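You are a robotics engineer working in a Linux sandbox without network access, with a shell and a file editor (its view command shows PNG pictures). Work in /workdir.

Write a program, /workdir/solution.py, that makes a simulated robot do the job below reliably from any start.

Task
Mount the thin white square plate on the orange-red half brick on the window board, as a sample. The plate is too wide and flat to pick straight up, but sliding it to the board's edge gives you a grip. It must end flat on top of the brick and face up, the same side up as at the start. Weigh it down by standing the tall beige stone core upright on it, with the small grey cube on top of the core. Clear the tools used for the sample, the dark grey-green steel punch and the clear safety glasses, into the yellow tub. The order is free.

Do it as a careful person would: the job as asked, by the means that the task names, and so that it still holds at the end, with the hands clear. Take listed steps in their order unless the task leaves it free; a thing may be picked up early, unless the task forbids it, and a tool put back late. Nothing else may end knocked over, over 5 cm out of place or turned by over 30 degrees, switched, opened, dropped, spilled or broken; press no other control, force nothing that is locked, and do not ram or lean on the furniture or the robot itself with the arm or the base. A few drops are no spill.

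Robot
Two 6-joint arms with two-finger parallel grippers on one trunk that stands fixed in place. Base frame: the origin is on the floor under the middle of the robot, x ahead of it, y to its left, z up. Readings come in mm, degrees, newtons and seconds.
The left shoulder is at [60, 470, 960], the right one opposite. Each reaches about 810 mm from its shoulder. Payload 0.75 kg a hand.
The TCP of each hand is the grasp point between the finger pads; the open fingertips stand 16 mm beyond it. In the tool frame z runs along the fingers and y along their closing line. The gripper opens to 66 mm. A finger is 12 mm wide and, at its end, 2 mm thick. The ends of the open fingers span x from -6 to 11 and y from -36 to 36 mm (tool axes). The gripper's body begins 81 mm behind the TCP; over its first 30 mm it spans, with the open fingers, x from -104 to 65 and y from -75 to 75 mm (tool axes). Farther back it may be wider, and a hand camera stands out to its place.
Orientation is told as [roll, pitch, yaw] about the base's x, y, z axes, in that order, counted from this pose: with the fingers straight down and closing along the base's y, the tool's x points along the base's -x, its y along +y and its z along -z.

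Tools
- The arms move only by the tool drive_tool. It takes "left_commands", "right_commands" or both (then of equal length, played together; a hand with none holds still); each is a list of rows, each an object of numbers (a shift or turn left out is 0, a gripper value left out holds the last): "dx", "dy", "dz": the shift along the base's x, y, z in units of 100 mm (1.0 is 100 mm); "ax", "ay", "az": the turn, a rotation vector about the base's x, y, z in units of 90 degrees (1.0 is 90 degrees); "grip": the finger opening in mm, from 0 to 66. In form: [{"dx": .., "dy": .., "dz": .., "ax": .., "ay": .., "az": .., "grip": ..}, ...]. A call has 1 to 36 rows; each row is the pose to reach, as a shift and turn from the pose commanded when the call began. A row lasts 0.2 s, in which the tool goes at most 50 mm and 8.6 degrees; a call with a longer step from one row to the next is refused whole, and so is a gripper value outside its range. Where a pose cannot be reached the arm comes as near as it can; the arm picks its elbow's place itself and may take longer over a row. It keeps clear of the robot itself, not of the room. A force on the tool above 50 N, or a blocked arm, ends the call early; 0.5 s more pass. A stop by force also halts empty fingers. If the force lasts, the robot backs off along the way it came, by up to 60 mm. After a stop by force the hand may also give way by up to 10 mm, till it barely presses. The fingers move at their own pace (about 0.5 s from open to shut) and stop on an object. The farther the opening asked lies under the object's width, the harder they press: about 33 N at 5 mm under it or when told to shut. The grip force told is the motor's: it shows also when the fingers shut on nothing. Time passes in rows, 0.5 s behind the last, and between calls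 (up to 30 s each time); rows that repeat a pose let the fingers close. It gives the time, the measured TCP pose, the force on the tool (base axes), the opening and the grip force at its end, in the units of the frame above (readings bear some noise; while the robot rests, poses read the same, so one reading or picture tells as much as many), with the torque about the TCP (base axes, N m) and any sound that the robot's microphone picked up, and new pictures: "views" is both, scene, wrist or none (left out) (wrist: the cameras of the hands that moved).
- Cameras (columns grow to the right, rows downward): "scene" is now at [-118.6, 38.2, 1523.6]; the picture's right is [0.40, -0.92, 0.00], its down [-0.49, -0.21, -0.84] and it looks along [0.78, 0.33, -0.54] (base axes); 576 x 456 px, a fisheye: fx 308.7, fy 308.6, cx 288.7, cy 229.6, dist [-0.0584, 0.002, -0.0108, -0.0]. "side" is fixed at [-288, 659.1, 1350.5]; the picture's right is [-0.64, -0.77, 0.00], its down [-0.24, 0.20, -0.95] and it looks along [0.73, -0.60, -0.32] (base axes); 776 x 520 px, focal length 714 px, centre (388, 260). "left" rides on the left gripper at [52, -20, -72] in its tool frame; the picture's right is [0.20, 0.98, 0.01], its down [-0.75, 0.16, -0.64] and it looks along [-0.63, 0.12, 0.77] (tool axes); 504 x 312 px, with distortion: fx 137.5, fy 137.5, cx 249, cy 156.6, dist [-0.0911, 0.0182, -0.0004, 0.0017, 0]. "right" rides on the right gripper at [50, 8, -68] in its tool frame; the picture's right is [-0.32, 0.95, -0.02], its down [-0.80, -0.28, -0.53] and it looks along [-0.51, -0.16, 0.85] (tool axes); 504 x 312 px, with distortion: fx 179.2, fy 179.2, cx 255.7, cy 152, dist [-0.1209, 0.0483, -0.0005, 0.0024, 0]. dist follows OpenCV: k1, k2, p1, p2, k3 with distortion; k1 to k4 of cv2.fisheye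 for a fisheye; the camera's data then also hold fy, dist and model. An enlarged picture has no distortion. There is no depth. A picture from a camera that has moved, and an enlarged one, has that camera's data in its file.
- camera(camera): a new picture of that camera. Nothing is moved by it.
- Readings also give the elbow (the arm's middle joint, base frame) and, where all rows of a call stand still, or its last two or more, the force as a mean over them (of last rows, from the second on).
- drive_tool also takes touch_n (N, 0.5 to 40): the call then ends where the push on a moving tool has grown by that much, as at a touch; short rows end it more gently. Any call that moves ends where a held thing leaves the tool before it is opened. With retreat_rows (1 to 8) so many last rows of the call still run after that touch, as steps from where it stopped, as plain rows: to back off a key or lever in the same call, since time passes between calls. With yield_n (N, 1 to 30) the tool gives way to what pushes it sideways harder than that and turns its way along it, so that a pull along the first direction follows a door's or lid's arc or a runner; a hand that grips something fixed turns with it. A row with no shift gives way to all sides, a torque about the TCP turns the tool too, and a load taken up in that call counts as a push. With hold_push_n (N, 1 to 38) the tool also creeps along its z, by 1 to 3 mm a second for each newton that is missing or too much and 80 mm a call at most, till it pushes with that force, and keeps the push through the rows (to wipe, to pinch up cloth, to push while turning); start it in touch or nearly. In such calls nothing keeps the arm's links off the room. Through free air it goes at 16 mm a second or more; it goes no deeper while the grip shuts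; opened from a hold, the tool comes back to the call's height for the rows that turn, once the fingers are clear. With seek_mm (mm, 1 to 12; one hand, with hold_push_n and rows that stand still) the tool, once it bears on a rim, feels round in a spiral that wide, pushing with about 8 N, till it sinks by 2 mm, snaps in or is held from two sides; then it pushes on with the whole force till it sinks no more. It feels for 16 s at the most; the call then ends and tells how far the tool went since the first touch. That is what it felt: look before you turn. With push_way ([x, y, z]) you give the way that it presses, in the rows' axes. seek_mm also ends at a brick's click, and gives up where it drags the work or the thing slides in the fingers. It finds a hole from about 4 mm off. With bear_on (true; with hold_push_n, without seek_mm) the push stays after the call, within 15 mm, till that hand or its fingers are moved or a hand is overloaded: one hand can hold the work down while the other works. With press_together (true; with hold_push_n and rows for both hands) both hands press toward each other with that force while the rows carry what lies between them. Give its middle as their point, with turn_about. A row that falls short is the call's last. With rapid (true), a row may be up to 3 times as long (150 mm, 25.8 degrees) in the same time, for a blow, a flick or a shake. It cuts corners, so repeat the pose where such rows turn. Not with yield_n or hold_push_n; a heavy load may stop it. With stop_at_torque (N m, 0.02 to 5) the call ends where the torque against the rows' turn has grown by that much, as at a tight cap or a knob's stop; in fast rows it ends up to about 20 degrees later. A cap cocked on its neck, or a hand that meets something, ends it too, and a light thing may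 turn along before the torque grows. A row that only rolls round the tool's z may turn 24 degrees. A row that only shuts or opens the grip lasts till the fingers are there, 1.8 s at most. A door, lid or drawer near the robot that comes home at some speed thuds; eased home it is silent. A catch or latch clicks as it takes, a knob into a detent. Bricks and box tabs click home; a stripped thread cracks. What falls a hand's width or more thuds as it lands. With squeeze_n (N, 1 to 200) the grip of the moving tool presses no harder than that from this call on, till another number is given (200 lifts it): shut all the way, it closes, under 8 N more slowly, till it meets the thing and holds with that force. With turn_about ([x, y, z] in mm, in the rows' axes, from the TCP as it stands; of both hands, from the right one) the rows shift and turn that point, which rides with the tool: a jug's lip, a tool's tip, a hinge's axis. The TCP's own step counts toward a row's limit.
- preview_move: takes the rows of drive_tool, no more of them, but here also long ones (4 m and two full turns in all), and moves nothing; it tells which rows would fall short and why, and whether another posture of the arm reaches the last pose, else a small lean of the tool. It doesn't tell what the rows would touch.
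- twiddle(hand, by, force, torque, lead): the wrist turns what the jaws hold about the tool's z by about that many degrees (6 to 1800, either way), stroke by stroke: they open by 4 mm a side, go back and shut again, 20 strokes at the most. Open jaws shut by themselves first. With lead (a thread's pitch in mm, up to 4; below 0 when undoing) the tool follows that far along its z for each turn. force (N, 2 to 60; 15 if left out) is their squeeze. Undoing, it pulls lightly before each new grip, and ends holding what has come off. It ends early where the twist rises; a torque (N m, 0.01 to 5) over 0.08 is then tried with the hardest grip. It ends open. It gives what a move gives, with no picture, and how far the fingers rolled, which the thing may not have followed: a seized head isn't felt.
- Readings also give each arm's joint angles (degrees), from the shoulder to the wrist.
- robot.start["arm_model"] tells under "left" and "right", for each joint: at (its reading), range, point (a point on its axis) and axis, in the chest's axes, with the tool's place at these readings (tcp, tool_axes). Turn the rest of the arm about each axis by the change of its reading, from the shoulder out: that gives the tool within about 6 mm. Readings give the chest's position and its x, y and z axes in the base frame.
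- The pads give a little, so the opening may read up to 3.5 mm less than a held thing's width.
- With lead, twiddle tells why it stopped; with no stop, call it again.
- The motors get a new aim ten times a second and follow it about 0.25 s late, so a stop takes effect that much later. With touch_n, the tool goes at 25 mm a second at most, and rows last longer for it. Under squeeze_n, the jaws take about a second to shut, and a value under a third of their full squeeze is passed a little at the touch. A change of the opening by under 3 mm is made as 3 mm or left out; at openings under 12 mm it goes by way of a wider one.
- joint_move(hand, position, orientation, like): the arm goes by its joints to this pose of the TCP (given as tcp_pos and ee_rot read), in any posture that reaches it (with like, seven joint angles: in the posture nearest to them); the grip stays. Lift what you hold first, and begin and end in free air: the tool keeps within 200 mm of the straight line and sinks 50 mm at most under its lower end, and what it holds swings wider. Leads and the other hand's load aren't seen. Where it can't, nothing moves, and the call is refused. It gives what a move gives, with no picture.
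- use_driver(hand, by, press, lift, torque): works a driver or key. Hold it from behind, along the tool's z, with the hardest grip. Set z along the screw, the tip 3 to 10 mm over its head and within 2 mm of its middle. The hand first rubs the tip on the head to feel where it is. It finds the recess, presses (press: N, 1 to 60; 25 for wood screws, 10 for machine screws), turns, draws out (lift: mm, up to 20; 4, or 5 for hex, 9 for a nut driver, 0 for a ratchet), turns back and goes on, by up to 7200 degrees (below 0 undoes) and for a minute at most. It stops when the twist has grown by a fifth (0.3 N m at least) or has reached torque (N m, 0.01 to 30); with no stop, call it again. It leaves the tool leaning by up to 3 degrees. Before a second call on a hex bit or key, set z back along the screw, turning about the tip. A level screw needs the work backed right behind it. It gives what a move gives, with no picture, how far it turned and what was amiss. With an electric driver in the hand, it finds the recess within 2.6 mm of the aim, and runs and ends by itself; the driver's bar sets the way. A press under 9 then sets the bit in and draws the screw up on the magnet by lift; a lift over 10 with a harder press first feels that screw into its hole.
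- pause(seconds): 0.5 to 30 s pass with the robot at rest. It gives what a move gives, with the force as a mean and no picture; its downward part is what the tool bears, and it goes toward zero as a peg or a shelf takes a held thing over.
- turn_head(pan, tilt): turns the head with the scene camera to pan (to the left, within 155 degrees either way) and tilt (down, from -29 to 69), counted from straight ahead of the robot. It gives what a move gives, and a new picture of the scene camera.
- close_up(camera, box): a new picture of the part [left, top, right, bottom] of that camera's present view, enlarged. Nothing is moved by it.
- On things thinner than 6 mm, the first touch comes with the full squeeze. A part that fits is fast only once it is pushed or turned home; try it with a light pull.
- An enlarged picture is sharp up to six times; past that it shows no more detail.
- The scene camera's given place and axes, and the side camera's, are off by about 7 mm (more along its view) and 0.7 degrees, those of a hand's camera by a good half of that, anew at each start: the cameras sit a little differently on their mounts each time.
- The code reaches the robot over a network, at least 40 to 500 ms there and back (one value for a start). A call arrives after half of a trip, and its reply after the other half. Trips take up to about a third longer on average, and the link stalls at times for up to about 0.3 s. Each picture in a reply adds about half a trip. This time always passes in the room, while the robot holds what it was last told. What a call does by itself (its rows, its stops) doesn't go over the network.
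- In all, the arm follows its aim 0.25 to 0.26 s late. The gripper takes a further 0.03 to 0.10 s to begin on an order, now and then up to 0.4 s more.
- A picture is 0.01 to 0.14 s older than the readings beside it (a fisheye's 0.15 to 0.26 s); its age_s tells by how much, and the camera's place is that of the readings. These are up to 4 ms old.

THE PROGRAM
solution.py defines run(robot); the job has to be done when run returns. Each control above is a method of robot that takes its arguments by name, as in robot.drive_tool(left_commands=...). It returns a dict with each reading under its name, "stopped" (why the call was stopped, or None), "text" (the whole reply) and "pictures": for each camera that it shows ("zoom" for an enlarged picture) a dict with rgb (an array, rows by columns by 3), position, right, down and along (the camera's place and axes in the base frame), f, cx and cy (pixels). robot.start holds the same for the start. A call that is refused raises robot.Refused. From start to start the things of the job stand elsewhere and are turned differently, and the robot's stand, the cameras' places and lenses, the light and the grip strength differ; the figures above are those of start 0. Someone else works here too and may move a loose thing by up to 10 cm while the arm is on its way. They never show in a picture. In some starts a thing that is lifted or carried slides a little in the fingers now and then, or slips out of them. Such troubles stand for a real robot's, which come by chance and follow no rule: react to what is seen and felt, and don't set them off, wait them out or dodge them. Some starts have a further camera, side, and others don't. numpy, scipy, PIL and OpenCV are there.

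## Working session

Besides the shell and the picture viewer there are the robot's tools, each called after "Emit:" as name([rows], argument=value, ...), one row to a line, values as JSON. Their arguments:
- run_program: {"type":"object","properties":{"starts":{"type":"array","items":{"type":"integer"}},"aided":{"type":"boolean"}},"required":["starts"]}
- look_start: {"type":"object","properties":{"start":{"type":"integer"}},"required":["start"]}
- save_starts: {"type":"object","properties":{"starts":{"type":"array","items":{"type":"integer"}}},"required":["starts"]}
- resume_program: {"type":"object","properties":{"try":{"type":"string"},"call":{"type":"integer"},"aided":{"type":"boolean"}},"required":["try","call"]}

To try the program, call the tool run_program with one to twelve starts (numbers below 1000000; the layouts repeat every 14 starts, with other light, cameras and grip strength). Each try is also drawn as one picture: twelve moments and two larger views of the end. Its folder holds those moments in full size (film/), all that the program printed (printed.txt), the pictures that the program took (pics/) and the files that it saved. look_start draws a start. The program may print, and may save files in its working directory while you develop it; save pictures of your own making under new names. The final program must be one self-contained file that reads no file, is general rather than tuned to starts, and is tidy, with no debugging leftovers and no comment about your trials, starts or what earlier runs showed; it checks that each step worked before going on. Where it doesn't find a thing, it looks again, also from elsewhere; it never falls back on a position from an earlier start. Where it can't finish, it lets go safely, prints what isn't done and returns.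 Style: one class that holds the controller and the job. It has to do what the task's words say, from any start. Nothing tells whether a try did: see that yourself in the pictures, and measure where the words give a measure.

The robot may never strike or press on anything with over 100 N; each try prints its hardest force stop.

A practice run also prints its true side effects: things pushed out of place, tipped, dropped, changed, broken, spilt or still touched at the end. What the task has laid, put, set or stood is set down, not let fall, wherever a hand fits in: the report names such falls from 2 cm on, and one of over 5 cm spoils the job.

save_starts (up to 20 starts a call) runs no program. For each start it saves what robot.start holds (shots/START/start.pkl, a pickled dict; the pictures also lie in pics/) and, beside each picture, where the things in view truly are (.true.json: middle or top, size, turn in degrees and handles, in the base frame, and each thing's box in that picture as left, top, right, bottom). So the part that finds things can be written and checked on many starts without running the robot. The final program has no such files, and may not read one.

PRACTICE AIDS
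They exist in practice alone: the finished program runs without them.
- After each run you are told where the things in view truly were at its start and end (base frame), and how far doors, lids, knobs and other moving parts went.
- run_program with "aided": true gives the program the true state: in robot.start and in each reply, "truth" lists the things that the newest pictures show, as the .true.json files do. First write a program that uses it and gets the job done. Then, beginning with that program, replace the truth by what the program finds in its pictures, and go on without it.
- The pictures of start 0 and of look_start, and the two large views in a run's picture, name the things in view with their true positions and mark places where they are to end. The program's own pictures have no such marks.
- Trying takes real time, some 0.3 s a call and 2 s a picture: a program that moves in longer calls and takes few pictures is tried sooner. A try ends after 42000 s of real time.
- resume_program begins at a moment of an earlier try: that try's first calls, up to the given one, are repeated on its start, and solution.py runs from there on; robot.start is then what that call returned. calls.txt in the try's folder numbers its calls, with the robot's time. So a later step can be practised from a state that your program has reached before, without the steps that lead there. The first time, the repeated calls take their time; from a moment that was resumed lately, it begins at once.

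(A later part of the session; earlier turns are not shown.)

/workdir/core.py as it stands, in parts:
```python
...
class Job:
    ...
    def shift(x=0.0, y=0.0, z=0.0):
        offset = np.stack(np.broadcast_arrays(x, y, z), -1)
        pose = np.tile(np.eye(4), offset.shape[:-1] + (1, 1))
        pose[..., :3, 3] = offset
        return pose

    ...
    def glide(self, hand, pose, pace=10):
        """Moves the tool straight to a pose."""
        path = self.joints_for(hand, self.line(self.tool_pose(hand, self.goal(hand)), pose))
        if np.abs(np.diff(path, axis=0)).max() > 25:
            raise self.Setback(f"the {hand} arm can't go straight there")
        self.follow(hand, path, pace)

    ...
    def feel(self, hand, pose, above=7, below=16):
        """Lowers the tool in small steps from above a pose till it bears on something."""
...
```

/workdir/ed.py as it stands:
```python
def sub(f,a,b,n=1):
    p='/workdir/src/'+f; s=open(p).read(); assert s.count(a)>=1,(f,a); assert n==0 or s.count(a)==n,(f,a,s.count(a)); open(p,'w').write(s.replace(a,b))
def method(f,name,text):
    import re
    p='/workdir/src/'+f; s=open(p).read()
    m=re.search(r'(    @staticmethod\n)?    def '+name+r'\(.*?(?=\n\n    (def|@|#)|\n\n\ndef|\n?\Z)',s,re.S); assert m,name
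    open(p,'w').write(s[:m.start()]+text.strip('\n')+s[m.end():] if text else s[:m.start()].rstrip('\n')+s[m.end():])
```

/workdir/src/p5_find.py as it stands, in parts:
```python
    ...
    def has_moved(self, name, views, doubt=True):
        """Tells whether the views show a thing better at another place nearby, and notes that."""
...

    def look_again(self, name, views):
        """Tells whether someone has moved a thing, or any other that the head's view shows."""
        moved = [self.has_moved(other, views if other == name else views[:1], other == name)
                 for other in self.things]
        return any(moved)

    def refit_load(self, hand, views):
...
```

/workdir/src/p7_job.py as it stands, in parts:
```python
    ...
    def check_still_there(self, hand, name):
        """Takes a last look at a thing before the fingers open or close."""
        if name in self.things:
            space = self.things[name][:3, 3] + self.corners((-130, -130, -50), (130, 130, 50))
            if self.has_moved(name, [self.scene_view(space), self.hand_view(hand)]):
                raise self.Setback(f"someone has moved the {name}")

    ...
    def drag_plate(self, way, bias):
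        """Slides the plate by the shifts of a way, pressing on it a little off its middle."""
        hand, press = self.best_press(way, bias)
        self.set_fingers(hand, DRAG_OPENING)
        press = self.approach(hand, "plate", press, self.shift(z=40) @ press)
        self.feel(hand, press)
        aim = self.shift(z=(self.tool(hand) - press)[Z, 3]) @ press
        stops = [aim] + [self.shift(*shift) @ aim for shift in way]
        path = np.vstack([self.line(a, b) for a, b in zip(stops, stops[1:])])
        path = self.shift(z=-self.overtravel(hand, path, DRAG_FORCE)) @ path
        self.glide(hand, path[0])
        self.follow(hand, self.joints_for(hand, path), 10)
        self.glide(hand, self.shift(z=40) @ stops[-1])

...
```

```bash
cd /workdir && cat src/p4_calib.py src/p6_plan.py
```

```text
    # ---------------------------------------------------------------- the board and the calibration

    def find_board(self, view):
        """Sets the board's frame by its white front face, a bright line that ends at the corner."""
        level = self.shift(z=self.board[Z, 3])
        xs, ys = np.arange(150, 520), np.arange(-540, 620, 2)
        plan, seen = self.plan_view(view, level, xs, ys)
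        light = cv2.blur(self.log_image(plan, 1).mean(2), (3, 1))
        step = np.roll(light, 2, 0) - np.roll(light, -2, 0)
        band = cv2.blur(light, (1, 5))
        ridge = np.roll(band, 4, 0) - np.maximum(np.roll(band, -5, 0), np.roll(band, 16, 0))
        ridge = np.clip(ridge, 0, 0.3) * cv2.erode(seen.astype(np.uint8), np.ones((41, 3)))
        columns = np.arange(len(ys))
        slopes, starts = self.combinations(np.arange(-0.3, 0.3, 0.004), np.arange(30, len(xs) - 30, 2))
        lines = np.clip(starts[:, None] + np.outer(slopes, ys), 8, len(xs) - 9).astype(int)
        rows = lines[ridge[lines, columns].sum(1).argmax()]
        bright = ridge[rows, columns] > 0.4 * np.percentile(ridge[rows, columns], 70)
        end = np.cumsum(bright - 0.6).argmin()
        bright[:end] = False
        if bright.sum() < 200:
            raise self.Setback("the board's edge isn't to be seen")
        rows = rows - 6 + step[rows + np.arange(-6, 7)[:, None], columns].argmax(0)
        points = np.float32(np.c_[ys, xs[rows]][bright])
        run, rise, y, x = cv2.fitLine(points, cv2.DIST_HUBER, 0, 0.01, 0.001).ravel()
        self.board = (self.shift(x + (ys[end] - y) * rise / run, ys[end]) @ level
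                      @ self.turn(Z, -np.degrees(np.arctan(rise / run))))

    def board_plan(self, view):
        return self.plan_view(view, self.board, np.arange(BOARD_DEPTH), np.arange(*WORK_SPAN))

    def grain(self, view):
        """The speckles of the board as seen from above, and where the view shows them."""
        plan, seen = self.board_plan(view)
        image = self.log_image(plan, 1.3)
        image = np.dstack([image.mean(2), image[..., 0] - image[..., 2]])
        return np.tanh((image - cv2.GaussianBlur(image, (0, 0), 6)) / 0.08) * seen[..., None], seen

    def match_grain(self, view, scene, reach, half=16):
        """Pixels of a hand's view and of the scene view that show the same spots of the board."""
        grain, seen = self.grain(view)
        reference = np.pad(self.grain(scene)[0], ((reach, reach), (reach, reach), (0, 0)))
        size, pairs = 2 * half + 1, []
        for i, j in itertools.product(*[range(0, length - size, 16) for length in seen.shape]):
            if not seen[i:i + size, j:j + size].all():
                continue
            scores = cv2.matchTemplate(reference[i:i + size + 2 * reach, j:j + size + 2 * reach],
                                       grain[i:i + size, j:j + size], cv2.TM_CCOEFF_NORMED)
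            _, best, _, (b, a) = cv2.minMaxLoc(scores)
            if best < 0.5 or not (0 < a < 2 * reach and 0 < b < 2 * reach):
                continue
            before, after = scores[[a - 1, a], [b, b - 1]], scores[[a + 1, a], [b, b + 1]]
            peak = (a, b) + (before - after) / (2 * (before + after - 2 * best) - 1e-9)
            scores[max(a - 4, 0):a + 5, max(b - 4, 0):b + 5] = -1
            if scores.max() < best - 0.12:
                pairs.append([(i, j), (i, j) + peak - reach])
        if len(pairs) < 12:
            return None
        pairs = np.swapaxes(pairs, 0, 1) + (half, half + WORK_SPAN[0])
        _, agree = cv2.findHomography(*pairs, cv2.RANSAC, 0.5 + reach / 14)
        if agree is None or agree.sum() < 12:
            return None
        pairs = pairs[:, agree.ravel() > 0][:, ::int(agree.sum()) // 60 + 1]
        spots = self.apply(self.board, np.pad(pairs, ((0, 0), (0, 0), (0, 1))))
        return view, self.project(view, spots[0]), self.project(scene, spots[1])

    def adjust(self, scene, matches):
        """Fits the errors of the arms and the cameras' mounts, and the board's height, to matched spots."""
        def small_pose(values):
            return self.make_pose(values[:3], Rotation.from_rotvec(values[3:] / 10, degrees=True))

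        def residuals(values):
            self.board[Z, 3] = USUAL_BOARD_HEIGHT + 15 * values[0]
            self.mount_errors["scene"] = small_pose(7 * values[1:7])
            for hand, own in zip(SIDES, values[7:].reshape(2, 3, 6)):
                shoulder = self.shift(*SHOULDERS[hand])
                self.joint_errors[hand], self.mount_errors[hand] = 2 * own[0], small_pose(4 * own[1])
                self.base_errors[hand] = shoulder @ small_pose(4 * own[2]) @ np.linalg.inv(shoulder)
            misses = [self.project(view, self.unproject(scene, spots, self.board[Z, 3])) - pixels
                      for view, pixels, spots in matches]
            return np.r_[1.5 * np.concatenate(misses).ravel(), values]

        residuals(least_squares(residuals, np.zeros(43), loss="soft_l1", max_nfev=15).x)

    def hand_pose(self, position, bearing, lean, spin=0.0):
        """Tool poses with the fingers leaning from straight down toward a bearing."""
        return position @ self.turn(Z, bearing) @ self.turn(Y, 180 - lean) @ self.turn(Z, spin)

    def outlooks(self, hand, count):
        """Clear postures, as unlike as can be, from which a hand's camera looks at the board."""
        ranges = np.array([(150, 700), (-100, 100), (-20, 65), (-130, 130), (260, 400)])
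        y, bearing, lean, spin, distance = np.random.default_rng(0).uniform(*ranges.T, (12000, 5)).T
        poses = self.hand_pose(self.board @ self.shift(BOARD_DEPTH / 2, y), bearing, lean, spin)
        sight = self.mounts[hand] @ self.turn(X, -6) @ self.shift(z=distance)
        joints = self.joints_for(hand, poses @ self.shift(*-sight[:, :3, 3].T))
        merit = -(poses @ sight)[:, Z, Z] - 0.5
        usable = (self.leeway(hand, joints) > 10) & (merit > 0.1)
        usable[usable] = self.clearance(hand, joints[usable]) > 35
        joints, merit, chosen = joints[usable], merit[usable], [self.joints(hand)]
        for _ in range(min(count, len(joints))):
            novelty = np.linalg.norm((joints[:, None] - chosen) * JOINT_LEVERS, axis=-1).min(1)
            chosen.append(joints[np.argmax(novelty * np.sqrt(merit))])
        tour = [chosen.pop(0)]
        while chosen:
            tour.append(chosen.pop(np.abs(np.array(chosen) - tour[-1]).max(1).argmin()))
        return [self.tool_pose(hand, posture) for posture in tour[1:]]

    def views_from_hands(self, count):
        views = []
        for hand in self.hands:
            for pose in self.outlooks(hand, count):
                self.travel(hand, pose)
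                views.append(self.hand_view(hand))
            self.rest(hand)
        return views

    def calibrate(self):
        """Finds the board, and the true places of cameras and hands from their views of it."""
        for hand in SIDES:
            self.draw_back(hand)
        self.reading = self.robot.turn_head(pan=10, tilt=48)
        self.head_picture = self.reading["pictures"]["scene"]
        scene = self.scene_view(self.apply(self.board, self.corners((210, -480, 0), (620, 620, 150))))
        self.find_board(scene)
        views = self.views_from_hands(8)
        for reach in (50, 10, 6):
            matches = [self.match_grain(view, scene, reach) for view in views]
            matches = [match for match in matches if match]
            if len(matches) < 3:
                raise self.Setback("the hands' cameras don't make out the board")
            self.adjust(scene, matches)
            self.find_board(scene)
        for camera in {"scene"} | {view["camera"] for view in views}:
            plans = [self.board_plan(view) for view in views + [scene] if view["camera"] == camera]
            self.board_colours[camera] = np.median(
                np.vstack([self.log_image(plan, 1)[seen] for plan, seen in plans]), 0)
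        self.hands = [hand for hand in SIDES if sum(view["camera"] == hand for view, _, _ in matches) > 2]


    # ---------------------------------------------------------------- choosing grips and places

    def effort(self, hand, poses, opening, touching, lift=0, back=0, least=1):
        """How awkward tool poses are, with the ways up and back from them; infinite if impossible."""
        stages = [poses] + [self.shift(z=lift * share) @ poses for share in (0.5, 1) if lift]
        stages += [poses @ self.shift(z=-back * share) for share in (0.5, 1) if back]
        joints = self.joints_for(hand, np.array(stages))
        leeway = self.leeway(hand, joints).min(0)
        room = np.where((leeway > 4 + least) & (np.ptp(joints, axis=0).max(-1) < 75), 40.0, -40)
        for stage in joints:
            free = room > least
            if free.any():
                room[free] = np.minimum(room[free], self.clearance(hand, stage[free], opening, touching))
        stretch = np.maximum(65 - joints[0, :, 2], 0) / 15
        costs = 80 / np.maximum(room + 4, 1) + 30 / np.maximum(leeway, 1) + stretch ** 2
        return np.where(room > least, costs, np.inf)

    @staticmethod
    def heading(vector):
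        return np.degrees(np.arctan2(vector[..., Y], vector[..., X]))

    def grips(self, name):
        """Tool poses for gripping a thing as it lies, and how little each is liked."""
        pose = self.things[name]
        if name == "plate":
            return self.plate_grips(pose)
        if name == "core" and abs(pose[Z, Z]) > 0.9:
            bearings, leans, tip_height = np.arange(0, 360, 10), np.arange(0, 81, 10), 98
        elif name == "cube":
            bearings = self.heading(pose[:, X]) + np.arange(0, 360, 90)
            leans, tip_height = np.arange(-30, 61, 5), 11
        else:
            bearings = self.heading(pose[:, Z if name == "core" else X]) + np.array([0, 180])
            leans, tip_height = np.arange(-45, 46, 5), 2.5 if name == "punch" else 7
        spots = {"punch": (12,), "glasses": (-45, 45)}.get(name, (0,))
        askews = np.arange(-16, 17, 8) if name == "cube" else (0,)
        bearing, lean, spot, askew = self.combinations(bearings, leans, spots, askews)
        sine = np.sin(np.radians(lean))
        tips = self.shift(*(pose @ self.shift(spot))[:, :3, 3].T)
        tips[:, Z, 3] += tip_height + 5 * np.abs(sine) - self.height_of(name, pose)
        tips = tips @ self.turn(Z, bearing + askew) @ self.shift(0 if name in TOOLS else 14 * sine)
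        grips = self.hand_pose(tips, 0, lean) @ self.shift(-PAD_X, 0, -FINGERTIP)
        return grips, np.abs(np.abs(lean) - 30) / (6 if name in TOOLS else 25) + (askew / 7) ** 2

    def plate_grips(self, plate):
        """Grips on the plate's overhang. The lower finger passes under it, short of the board."""
        slant, pitch, spin = self.combinations(np.arange(-55, 56, 5), np.arange(2, 33, 3), (-90, 90))
        bearing = self.heading(self.board[:, X]) + slant
        askew = np.radians((bearing - self.heading(plate[:, X]) + 45) % 90 - 45)
        rim, slope = SIZES["plate"][X] / 2 / np.cos(askew), np.radians(slant)
        free = (self.on_board(plate)[X] + 5 + 5 * np.abs(np.sin(slope))) / np.cos(slope)
        depth = np.minimum(rim - free, 28)
        rise = FULL_OPENING / 2 - 7 - depth * np.sin(np.radians(pitch))
        rise = np.minimum(rise, 6 + 70 * np.sin(np.radians(pitch)))
        underside = self.shift(*plate[:2, 3], self.board[Z, 3])
        grips = (underside @ self.turn(Z, bearing) @ self.shift(depth - rim) @ self.turn(Y, pitch)
                 @ self.shift(z=rise) @ self.turn(Y, 90) @ self.turn(Z, spin)
                 @ self.shift(-PAD_X, 0, -FINGERTIP))
        usable = depth > 14 + 6 * np.abs(askew)
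        return grips[usable], (pitch / 4 + (28 - depth) ** 2 / 25)[usable]

    def in_hand(self, name, grip, pose):
        """A thing's pose in the tool's frame once the fingers have closed on it."""
        if name == "plate":
            bearing, pitch = self.heading(grip[:, Z]), -np.degrees(np.arcsin(grip[Z, Z]))
            rim = self.shift(*pose[:3, 3]) @ self.turn(Z, bearing) @ self.shift(-46, 0, -4)
            pose = rim @ self.turn(Y, pitch) @ np.linalg.inv(rim) @ pose
        if name == "cube":
            askew = (self.heading(grip[:, Y]) - self.heading(pose[:, X]) + 45) % 90 - 45
            pose = pose @ self.turn(Z, askew)
        in_hand = np.linalg.inv(grip) @ pose
        in_hand[Y, 3] = 0
        return in_hand

    def places(self, name, in_hand, target):
        """Tool poses for setting a held thing on or in a target, and how little each is liked."""
        if name == "plate" and target == "brick":
            return self.places_on_brick(in_hand)
        if name == "plate":
            return self.last_grip[None], np.zeros(1)
        if target == "tub":
            poses, costs = self.places_in_tub(name)
            return poses @ np.linalg.inv(in_hand), costs
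        spots, costs = self.free_spots(name) if target == "board" else (self.top_of(target)[None], np.zeros(1))
        if target == "plate":
            spots[0, :2, 3] = (spots[0] + self.things["brick"])[:2, 3] / 2
        rolls = {"core": (0, 180), "glasses": ROLLS["glasses"]}.get(name, (0,))
        spot, bearing, roll = self.combinations(range(len(spots)), np.arange(0, 360, 10), rolls)
        attitudes = self.turn(Z, bearing) @ self.turn(X, roll)
        poses = spots[spot] @ self.shift(z=self.height_of(name, attitudes)) @ attitudes
        return poses @ np.linalg.inv(in_hand), costs[spot]

    def free_spots(self, name):
        """A few roomy spots of the board that both hands get at, and how little each is liked."""
        x, y = self.combinations(np.arange(70, 170, 30), np.arange(240, 600, 30))
        spots = self.board @ self.shift(x, y)
        room = self.gap(spots, np.array([(0, 0, 5)]), self.obstacles(("board", name)), 160)
        room -= max(SIZES[name][:2]) / 2
        costs = np.hypot(x - RELAY_SPOT[X], y - RELAY_SPOT[Y]) / 50 + 200 / np.maximum(room, 5)
        best = np.argsort(costs)[:3]
        return spots[best], costs[best]

    def lowered(self, name, poses, floor):
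        """Poses over the tub's floor, each lowered till the thing nearly meets the tub or its content."""
        x, y, z = np.mgrid[-80:81:2, -80:81:2, 0:200:2]
        taken = (np.hypot(x, y) > SIZES["tub"][X] / 2) & (z < SIZES["tub"][Z])
        for other, pose, half in self.obstacles():
            if other in ("tub", *self.cleared):
                local = self.apply(np.linalg.inv(pose) @ floor, np.stack([x, y, z], -1))
                taken |= self.distance(other, half, local) < 4
        relief, rises = (taken * z).max(-1), 0
        for point in self.thing_points(name):
            at = poses[:, :3] @ np.r_[point, 1]
            rows, columns = np.clip(at[:, :2].T / 2 + 40.5, 0, 80).astype(int)
            rises = np.maximum(rises, relief[rows, columns] - at[:, Z])
        return self.shift(z=rises) @ poses

    def places_in_tub(self, name):
        """Poses in which a tool stands aslant in the tub, or nearly, and how little each is liked.

        The first tool leans on the rim, and steeply, which leaves half of the tub to the second.
        """
        floor = self.shift(*self.things["tub"][:2, 3], self.board[Z, 3] + TUB_WALL)
        if name not in self.tub_places:
            if self.cleared:
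                ranges = np.transpose([(0, 360), (50, 90), (-30, 45), (-40, 40), (-40, 40), (0, 2)])
                samples = np.random.default_rng(0).uniform(*ranges, (100000, 6))
                bearing, slant, ahead, aside, roll, flip = samples.T
            else:
                bearing, slant, aside, roll, flip = self.combinations(
                    np.arange(0, 360, 10), np.arange(49, 66, 2), 0, 0, (0, 1))
                slope = np.radians(slant)
                ahead = 50 - SIZES["tub"][Z] / np.tan(slope) + SIZES[name][X] / 2 * np.cos(slope)
            poses = (self.turn(Z, bearing) @ self.shift(ahead, aside) @ self.turn(Y, -slant)
                     @ self.turn(X, roll) @ self.turn(Z, 180 * np.floor(flip)))
            poses = self.lowered(name, poses, floor)
            heights = poses[:, Z, 3]
            costs = ((heights - 60) / 12) ** 2 + np.abs(roll) / 15 if self.cleared else (65 - slant) / 1.5
            best = [i for i in np.argsort(costs)[:650] if heights[i] < 110]
            self.tub_places[name] = poses[best], costs[best]
        return floor @ self.tub_places[name][0], self.tub_places[name][1]

    def room_on_way_down(self, name, poses, touching, lift, least):
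        """The room round a thing that is lowered to each pose; exact only above the least."""
        room, obstacles = np.full(len(poses), 40.0), self.obstacles(touching)
        for height in np.arange(0, lift + 1, 20):
            free = room > least
            gaps = self.gap(self.shift(z=height) @ poses[free], self.thing_points(name), obstacles)
            room[free] = np.minimum(room[free], gaps)
        return room

    def places_on_brick(self, in_hand):
        """Poses that lay the plate's far rim on the brick while the lower finger stays beside it."""
        brick, top = self.things["brick"], self.top_of("brick")

        def outside(frames, points):
            local = self.apply(np.linalg.inv(brick) @ frames, points)
            return (np.abs(local[..., :2]) - np.array(SIZES["brick"][:2]) / 2).max(-1)

        bearing, pitch = self.combinations(np.arange(-120, 121, 6), np.arange(0, 19, 3))
        shorts = np.arange(0, 40, 2)[:, None]
        poses = self.turn(Z, bearing) @ self.turn(Y, 90 + pitch) @ self.turn(Z, 90 * np.sign(in_hand[Y, Z]))
        middles = (top @ self.turn(Z, bearing) @ self.shift(-shorts))[..., :3, 3]
        poses = self.shift(*np.moveaxis(middles - (poses @ in_hand)[:, :3, 3], -1, 0)) @ poses
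        tips = [(PAD_X + x, 0, FINGERTIP) for x in (-6, 0, 6)]
        margin = -outside(poses @ in_hand, [(0, 0, 0)])[..., 0]
        rank = np.cumsum(outside(poses, tips).min(-1) > 6, 0)
        usable = np.isin(rank, (1, 4, 7)) & (margin > 10)
        poses, costs = poses[usable], (pitch / 4 + shorts / 8 + 60 / np.maximum(margin, 1))[usable]
        low = -np.array(SIZES["plate"]) / 2
        underside = self.surface_points(self.corners(low, low * (-1, -1, 1)), 6)[::2]
        heights = self.apply(poses @ in_hand, underside)[..., Z]
        lowest = np.where(outside(poses @ in_hand, underside) < 0, heights, np.inf).min(1)
        poses[:, Z, 3] += top[Z, 3] - lowest
        gets_free = heights.max(1) - lowest < FULL_OPENING / 2 - 9
        return poses[gets_free], costs[gets_free]

    @staticmethod
    def lift_for(target):
        """How far above its place a thing is brought before it is lowered."""
        return SIZES["tub"][Z] + 15 if target == "tub" else 30

    def best_place(self, hand, name, in_hand, target, near, least=1):
        """The least cost among tool poses for setting a thing down, and that pose.

        Once the hand is there, with no room to spare asked for, staying near counts for more.
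        """
        poses, costs = self.places(name, in_hand, target)
        if not len(poses):
            return np.inf, None
        below = {"tub": (), "plate": ("plate", "brick")}.get(target, (target,))
        touching, lift = ("board", name, *below), self.lift_for(target)
        costs = costs + self.effort(hand, poses, GRIPS[name][0], touching, lift,
                                    0 if target == "tub" else 60, least)
        poses, costs = poses[np.isfinite(costs)], costs[np.isfinite(costs)]
        if not len(poses):
            return np.inf, None
        room = self.room_on_way_down(name, poses @ in_hand, touching, lift, least)
        costs += np.where(room > least, 40 / np.maximum(room + 4, 1), np.inf)
        way = (self.joints_for(hand, self.shift(z=lift) @ poses) - near) * JOINT_LEVERS
        costs += np.sqrt(np.linalg.norm(way, axis=1)) / 8
        return costs.min(), poses[costs.argmin()]

    def best_grip(self, name, pose, grips, target):
        """The cost, hand and tool pose of the grip that best serves to pick and place a thing."""
        options, best = [], (np.inf, None, None)
        for hand in self.hands if len(grips[0]) else ():
            costs = grips[1] + self.effort(hand, grips[0], GRIPS[name][0], ("board", name), 40, 60)
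            options += [(costs[i], hand, grips[0][i]) for i in np.argsort(costs)[:120]]
        placing = []
        for cost, hand, grip in sorted(options, key=lambda option: option[0]):
            if cost + 0.7 * min(placing, default=0) < best[0]:
                more = self.best_place(hand, name, self.in_hand(name, grip, pose), target,
                                       self.joints_for(hand, grip))[0]
                placing += [more] if np.isfinite(more) else []
                best = (cost + more, hand, grip) if cost + more < best[0] else best
        return best

    def way_to_edge(self):
        """Two shifts of the plate, past the other things, to where its overhang is easy to grip."""
        plate = self.things["plate"]
        start = self.on_board(plate)[:2]

        def moved(spots):
            return self.shift(*((spots - start) @ self.board[:2, :2].T).T) @ plate

        xs, ys = np.arange(0, BOARD_DEPTH, 3), np.arange(0, WORK_SPAN[1], 3)
        gaps = self.gap(moved(np.transpose(self.combinations(xs, ys))), self.thing_points("plate")[::3],
                        self.obstacles(("board", "table", "plate"))).reshape(len(xs), len(ys))

        def toil(begin, end):
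            cells = np.clip(np.linspace(begin, end, 40) / 3 + 0.5, 0, np.array(gaps.shape) - 1).astype(int)
            crowding = 400 / np.maximum(gaps[cells[..., X], cells[..., Y]], 1) ** 2
            return np.linalg.norm(end - begin, axis=-1) * (1 + crowding.mean(0)) / 40

        vias, options = np.transpose(self.combinations(xs[9::4], ys[60::4])), []
        for end in np.transpose(self.combinations((13, 19), np.arange(210, 701, 25))):
            toils = toil(start, vias) + toil(vias, end)
            grips, costs = self.plate_grips(moved(end + (2, 0)))
            if toils.min() < 250 and len(grips):
                costs = [costs + self.effort(hand, grips, FULL_OPENING, ("board", "plate"), 40, 60)
                         for hand in self.hands]
                toils += 80 / end[X]
                options.append((np.min(costs) + toils.min(), toils.min(), vias[toils.argmin()], end))
        best = np.inf, None
        for cost, toils, via, end in sorted(options, key=lambda option: option[0])[:12]:
            if cost + 20 < best[0]:
                there = moved(end + (2, 0))
                cost = toils + self.best_grip("plate", there, self.plate_grips(there), "brick")[0]
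                best = (cost, [via, end]) if cost < best[0] else best
        if best[1] is None:
            raise self.Setback("the plate has no clear way to the edge")
        return (np.array(best[1]) - start) @ self.board[:2, :2].T

    def way_to_middle(self):
        """The shift that brings the plate as near to the brick's middle as the other things allow."""
        plate = self.things["plate"]
        shifts = np.linspace(0, self.things["brick"] - plate, 12)[:, :2, 3]
        room = self.gap(self.shift(*shifts.T) @ plate, self.thing_points("plate"),
                        self.obstacles(("board", "brick", "plate")))
        return shifts[int(np.cumprod(room >= min(room[0], 8)).sum()) - 1]

    def best_press(self, way, bias):
        """The hand and tool pose for dragging the plate along shifts, with the fingertips on it."""
        bearing, lean = self.combinations(np.arange(0, 360, 15), (-20, 0, 12, 24, 36, 48))
        tips = self.top_of("plate") @ self.shift(*bias, 4.5 * np.abs(np.sin(np.radians(lean))))
        presses = self.hand_pose(tips, bearing, lean) @ self.shift(-PAD_X, 0, -FINGERTIP)
        corners, options = np.vstack([(0, 0), way]), []
        shifts = np.vstack([np.linspace(a, b, 6) for a, b in zip(corners, corners[1:])])
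        for hand in self.hands:
            efforts = [self.effort(hand, self.shift(*shift) @ presses, DRAG_OPENING,
                                   ("board", "plate", "brick"), 40) for shift in shifts]
            joints = self.joints_for(hand, self.shift(*shifts.T)[:, None] @ presses)
            smooth = np.abs(np.diff(joints, axis=0)).max((0, 2)) < 40
            costs = np.where(smooth, np.abs(lean) / 24 + np.max(efforts, 0), np.inf)
            options.append((costs.min(), hand, presses[costs.argmin()]))
        cost, hand, press = min(options, key=lambda option: option[0])
        if np.isinf(cost):
            raise self.Setback("no hand gets at the plate")
        return hand, press
```

```bash
cd /workdir && cat src/dev_log.py full.py lg.sh par.sh off.py ed.py t23.py t24.py; ls; ls runs | tail -20
```

```text
# ======== dev only
import pickle, time, traceback
np.set_printoptions(precision=1, suppress=True, linewidth=170)
_L = open("log.txt", "w")
def log(*a): _L.write(" ".join(map(str, a)) + "\n"); _L.flush()
TRUTH = {}; JOB = [None]
class Spy:
    def __init__(s, robot): s.r = robot; s.start = robot.start; s.Refused = robot.Refused; s.n = 0; s.note(robot.start)
    def note(s, r):
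        for t in r.get('truth') or []:
            n = t['name'].split()[-1]; old = TRUTH.get(n); TRUTH[n] = t
            if old and n != 'casement' and 'centre' in t and np.linalg.norm(np.subtract(t['centre'], old['centre'])) > 2 and n not in [h[0] for h in JOB[0].held.values()]:
                log('  ~ truth', s.n, n, 'moved', np.subtract(t['centre'], old['centre']).round(), 'tilt', t.get('tilt'))
    def __getattr__(s, k):
        f = getattr(s.r, k)
        def g(**kw):
            r = f(**kw); s.n += 1; s.note(r)
            if r.get('stopped'): log('  #', s.n, k, 'STOPPED', r['stopped'])
            extra = [l for l in r['text'].split('\n') if l and not l.startswith(('left_', 'right_', 't:', 'chest', 'head pan')) and 'joints allow' not in l]
            if k in ('drive_tool',) and extra: log('  #', s.n, ' | '.join(extra)[:300])
            return r
        return g
_follow = Job.follow
def follow(self, hand, path, pace):
    q0 = self.joints(hand)
    _follow(self, hand, path, pace)
    q = self.joints(hand); T = self.tool_pose(hand, path[-1]); d, r = self.difference(T, self.tool(hand))
    log(f"   {self.robot.n} t{self.reading['t']:.0f} {hand[0]}{'' if pace > 20 else '*'} to", (np.linalg.inv(self.board) @ T)[:3, 3], 'err', d, 'rot %.1f' % np.linalg.norm(r), 'q', q.round().astype(int), 'F', np.round(self.reading[hand + '_contact_force']).astype(int), 'w', self.opening(hand))
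Job.follow = follow
STATE = ('mounts', 'mount_errors', 'joint_errors', 'base_errors', 'hands', 'cleared', 'aims', 'lags', 'trim', 'goals', 'slack', 'last_grip', 'nudges', 'tub_places', 'board', 'board_colours', 'things', 'held')
def state(j):
    d = {k: getattr(j, k) for k in STATE}; d['head_picture'] = j.head_picture; d['reading'] = {k: v for k, v in j.reading.items() if k != 'pictures'}; return d
def slim(v): return {k: x for k, x in v.items() if k != 'edges'}
def tb(): log(''.join(l for l in traceback.format_exc().splitlines(True) if not l.strip().startswith(('~', '^'))))
NPIC = [0]
def draw(j, v, things, col=(0, 255, 0), out=None):
    if out is None: out = v['rgb'][:, :, ::-1].copy(); out[~v['seen']] = out[~v['seen']] * 0.7
    for n, p in things.items():
        for u in j.project(v, j.outline(n, p, v)[0]): cv2.circle(out, (int(u[0] * 8), int(u[1] * 8)), 5, col, -1, cv2.LINE_AA, 3)
    return out
def snap(j, tag, views, things):
    ims = [draw(j, v, things) for v in views]; h = max(i.shape[0] for i in ims)
    cv2.imwrite(f'd{j.robot.n:03d}_{tag}.jpg', np.hstack([np.pad(i, ((0, h - i.shape[0]), (0, 0), (0, 0))) for i in ims]))
def dump(j, tag, *more): pickle.dump(({k: v for k, v in state(j).items() if k != 'head_picture'}, dict(TRUTH)) + more, open(f'd{j.robot.n:03d}_{tag}.pkl', 'wb'))
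def where(j, n, p):
    t = TRUTH.get(n); s = f"{n[:3]}{j.on_board(p).round().astype(int)}"
    return s + (f"e{(p[:3, 3] - t['centre']).round().astype(int)}" if t else '')
def wrap(name, before=None, after=None):
    f = getattr(Job, name)
    def g(self, *a, **k):
        try: before and before(self, *a)
        except Exception: tb()
        try: r = f(self, *a, **k)
        except Job.Setback as e:
            if not hasattr(e, 'seen'): e.seen = 1; log('!! SETBACK in', name, e)
            raise
        try: after and after(self, r, *a)
        except Exception: tb()
        return r
    setattr(Job, name, g)
LAST = {}
wrap('scene_view', after=lambda j, r, *a: LAST.update(scene=r))
wrap('locate', after=lambda j, r, n, *a: LAST.update({n: r[0]}))
wrap('survey', after=lambda j, r: (log(f"SURVEY {j.robot.n} cpu{time.process_time():.0f}", *[where(j, n, p) + '%.2f' % LAST[n] for n, p in j.things.items()]), snap(j, 'survey', [LAST['scene']], j.things), dump(j, 'survey', [slim(LAST['scene'])])))
def scs(j, n, p, views): return ' '.join('%s:%.2f' % (e[0]['camera'][0], j.confirm(n, p, [e])[0]) for e in j.evidence_near(n, p, views))
def _lb(j, n, views):
    dump(j, 're_' + n, [slim(v) for v in views])
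    if n in j.things: log(' look', where(j, n, j.things[n]), scs(j, n, j.things[n], views))
def _la(j, r, n, views):
    snap(j, 're_' + n, views, j.things)
    if n in j.things: log('    ->', where(j, n, j.things[n]))
wrap('look_again', _lb, _la)
def _b(j, h, views): LAST['ih'] = j.held[h][1]; dump(j, 'held', [slim(v) for v in views])
def _a(j, r, h, views):
    n, ih = j.held[h]; p = j.tool(h) @ ih; log(' refit', where(j, n, p), 'moved', *j.difference(LAST['ih'], ih), scs(j, n, p, views), 'tilt', TRUTH.get(n, {}).get('tilt')); snap(j, 'held', views, {n: p})
wrap('refit_load', _b, _a)
def desc(j, p): return 'b%.0f l%.0f' % (j.heading(p[:3, 2]), np.degrees(np.arccos(np.clip(-p[2, 2], -1, 1))))
wrap('pick', before=lambda j, n, h, g: log('PICK', n, h, desc(j, g)))
wrap('put', before=lambda j, h, *a: log('PUT', j.held[h][0], *a))
wrap('drag_plate', before=lambda j, way, *a: log('DRAG', np.ravel(way)))
wrap('set_fingers', after=lambda j, r, h, o, **k: log(f"   {j.robot.n} fingers {o} -> {j.opening(h)} force {j.reading[h + '_grip_force']}"))
wrap('calibrate', after=lambda j, r: (log('CAL', j.robot.n, j.board[:3, 3], j.hands, j.joint_errors), pickle.dump(state(j), open('state.pkl', 'wb'))))
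def resumed(robot, path):
    st = pickle.load(open(path, 'rb'))
    if isinstance(st, tuple): st = {**pickle.load(open(path.rsplit('/', 1)[0] + '/state.pkl', 'rb')), **st[0]}
    j = Job.__new__(Job); j.__dict__.update(st); j.robot = Spy(robot); j.edge_models = {n: j.edge_model(n) for n in SIZES}; JOB[0] = j
    j.reading = j.robot.pause(seconds=0.5)
    return j
wrap('feel', before=lambda j, h, p, *a: log(' FEEL', desc(j, p), j.on_board(p)), after=lambda j, r, h, p, *a: log('  felt at', (j.tool(h) - p)[:3, 3]))
wrap('advance', before=lambda j, n: log('ADVANCE', n, 'cpu%.0f' % time.process_time()))
def _hb(j, n, views, *a):
    if not a: dump(j, 'last_' + n, [slim(v) for v in views]); snap(j, 'last_' + n, views, {n: j.things[n]}); log(' last', n, scs(j, n, j.things[n], views))
wrap('has_moved', _hb, after=lambda j, r, n, *a: r and log('  HAS MOVED', where(j, n, j.things[n])))
def run(robot):
    try:
        JOB[0] = j = Job(Spy(robot)); j.run()
    except Exception: tb(); raise
    log('END', j.robot.n, j.reading['t'], time.process_time())
#!/bin/sh
# lg.sh run [start pattern]
sed -n "/${2:-^CAL}/,\$p" /workdir/runs/$1*/log.txt | grep -v '^   [0-9]* t' | grep -v 'fingers [1-9]' | cut -c1-${3:-250}
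#!/bin/bash
# par.sh first last jitter : sim.py on both CPUs
export OMP_NUM_THREADS=1 OPENBLAS_NUM_THREADS=1; m=$(( ($1+$2)/2 ))
timeout 560 python sim.py $1 $m $3 > v/s1.txt 2>&1 & timeout 560 python sim.py $m $2 $3 > v/s2.txt 2>&1; wait; cat v/s1.txt v/s2.txt
import pickle,time,glob,sys
from core import *
from mont import mont
np.set_printoptions(precision=1,suppress=True,linewidth=170)
_M={}
def job(st):
    j=Job.__new__(Job); j.base_errors={h:np.eye(4) for h in SIDES}; j.hands=list(SIDES); j.cleared={}; j.__dict__.update(st)
    if not _M: _M.update({n:j.edge_model(n) for n in SIZES})
    j.edge_models=_M; return j
def load(d):
    st,scene,views,T,lag=pickle.load(open(d,'rb')); j=job(st); j.board_colours={}
    for camera in ('scene','left','right'):
        plans = [j.board_plan(view) for view in views + [scene] if view["camera"] == camera]
        j.board_colours[camera] = np.median(np.vstack([j.log_image(plan, 1)[seen] for plan, seen in plans]), 0)
    return j,scene,views,{n:j.shift(*T[n]['centre'])@j.turn(Z,T[n]['yaw']) for n in SIZES}
CALS=sorted(glob.glob('runs/*/cal.pkl'))
def draw(j,v,things,col=(0,255,0),out=None):
    if out is None: out=v['rgb'][:,:,::-1].copy(); out[~v['seen']]//=2
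    for n,p in things.items():
        for u in j.project(v,j.outline(n,p,v)[0]): cv2.circle(out,(int(u[0]*8),int(u[1]*8)),5,col,-1,cv2.LINE_AA,3)
    return out
def loadd(f):
    d=pickle.load(open(f,'rb')); j=job(d[0]); T={n:j.shift(*d[1][n]['centre'])@j.turn(Z,d[1][n]['yaw']) for n in SIZES if n in d[1]}
    return (j,T)+tuple(d[2:])
PARTS='f f k k rail d405 cam motor wrist fore upper'.split()
def why(j,h,pose,opening,touching):
    q=j.joints_for(h,pose[None]); links=j.link_poses(h,q); R=[]
    for k,(link,b) in enumerate(j.arm_parts(h,opening)):
        for o in j.obstacles(touching if k<2 else ()):
            R.append((j.gap(links[link],j.surface_points(b,9),[o],60)[0]-(0 if k<2 else 2 if link==3 else 10),PARTS[k],o[0]))
    r=min(R); return '%s-%s %.0f lee%.0f'%(r[1],r[2],r[0],j.leeway(h,q)[0])
def sub(f,a,b,n=1):
    p='/workdir/src/'+f; s=open(p).read(); assert s.count(a)>=1,(f,a); assert n==0 or s.count(a)==n,(f,a,s.count(a)); open(p,'w').write(s.replace(a,b))
def method(f,name,text):
    import re
    p='/workdir/src/'+f; s=open(p).read()
    m=re.search(r'(    @staticmethod\n)?    def '+name+r'\(.*?(?=\n\n    (def|@|#)|\n\n\ndef|\n?\Z)',s,re.S); assert m,name
    open(p,'w').write(s[:m.start()]+text.strip('\n')+s[m.end():] if text else s[:m.start()].rstrip('\n')+s[m.end():])
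from off import *
for f in sorted(glob.glob(sys.argv[1]+'/d*_re_*.pkl')):
    j,T,views=loadd(f); n=f.split('_')[-1][:-4]; old=dict(j.things); t0=time.time()
    try: r=j.look_again(n,views)
    except Job.Setback as e: r=e
    tr=[k for k in old if np.linalg.norm((old[k]-T[k])[:3,3])>15]
    if r or tr: print(f,r,tr,[(k,(j.things[k]-T[k])[:3,3]) for k in old if j.things[k] is not old[k]],'%.1f'%(time.time()-t0))
from off import *
for f in sorted(glob.glob(sys.argv[1]+'/d*_re_*.pkl')):
    j,T,views=loadd(f); o=[]
    for n,p in j.things.items():
        ev=j.evidence_near(n,p,views); o.append('%s %.2f/%.2f'%(n[:3],j.confirm(n,p,ev[:1])[0],j.confirm(n,p,ev)[0]))
    print(f[5:-4],*o)
__pycache__
ba.py
build.sh
core.py
dev.py
e1.py
e2.py
e3.py
e4.py
e5.py
e6.py
e7.py
e8.py
e9.py
ed.py
full.py
kin.py
layouts.pkl
lg.sh
lib.py
mont.py
off.py
par.sh
pics
reg.py
runs
shots
sim.py
solution.py
src
src_v1
start0
summ.py
t1.py
t10.py
t11.py
t12.py
t13.py
t14.py
t15.py
t16.py
t17.py
t18.py
t19.py
t2.py
t20.py
t21.py
t22.py
t23.py
t24.py
t3.py
t4.py
t5.py
t6.py
t7.py
t8.py
t9.py
v
010_start20
010_start22
010_start26
011_start14
011_start16
012_start14
012_start16
012_start19
013_start19
014_start19
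015_start19
016_start19
017_start14
017_start16
018_start14
018_start15
018_start17
018_start18
018_start19
018_start20
```

```bash
cd /workdir && cat > /tmp/e.py <<'EOF'
from ed import *
method('p5_find.py','look_again','''
    def look_again(self, name, views):
        """Tells whether someone has moved any of the things. The named one has to be in sight."""
        moved = [self.has_moved(other, views, other == name) for other in self.things]
        return any(moved)
''')
sub('p7_job.py','''        self.feel(hand, press)
        aim =''','''        try:
            self.feel(hand, press)
            self.check_still_there(hand, "plate")
        except self.Setback:
            self.glide(hand, self.shift(z=40) @ press)
            raise
        aim =''')
EOF
PYTHONPATH=/workdir python /tmp/e.py && ./build.sh full.py && time python t23.py 'runs/01[78]*'
```

```text
runs/017_start14/d155_re_plate.pkl False ['plate'] [] 4.9
runs/017_start16/d063_re_punch.pkl True ['tub'] [('tub', array([ 6.6, -2.3,  0.7]))] 6.5
runs/018_start18/d060_re_punch.pkl True ['tub'] [('tub', array([ 1.3, -0.5,  1.4]))] 6.8
real	3m59.521s
user	3m38.703s
sys	0m10.557s
```

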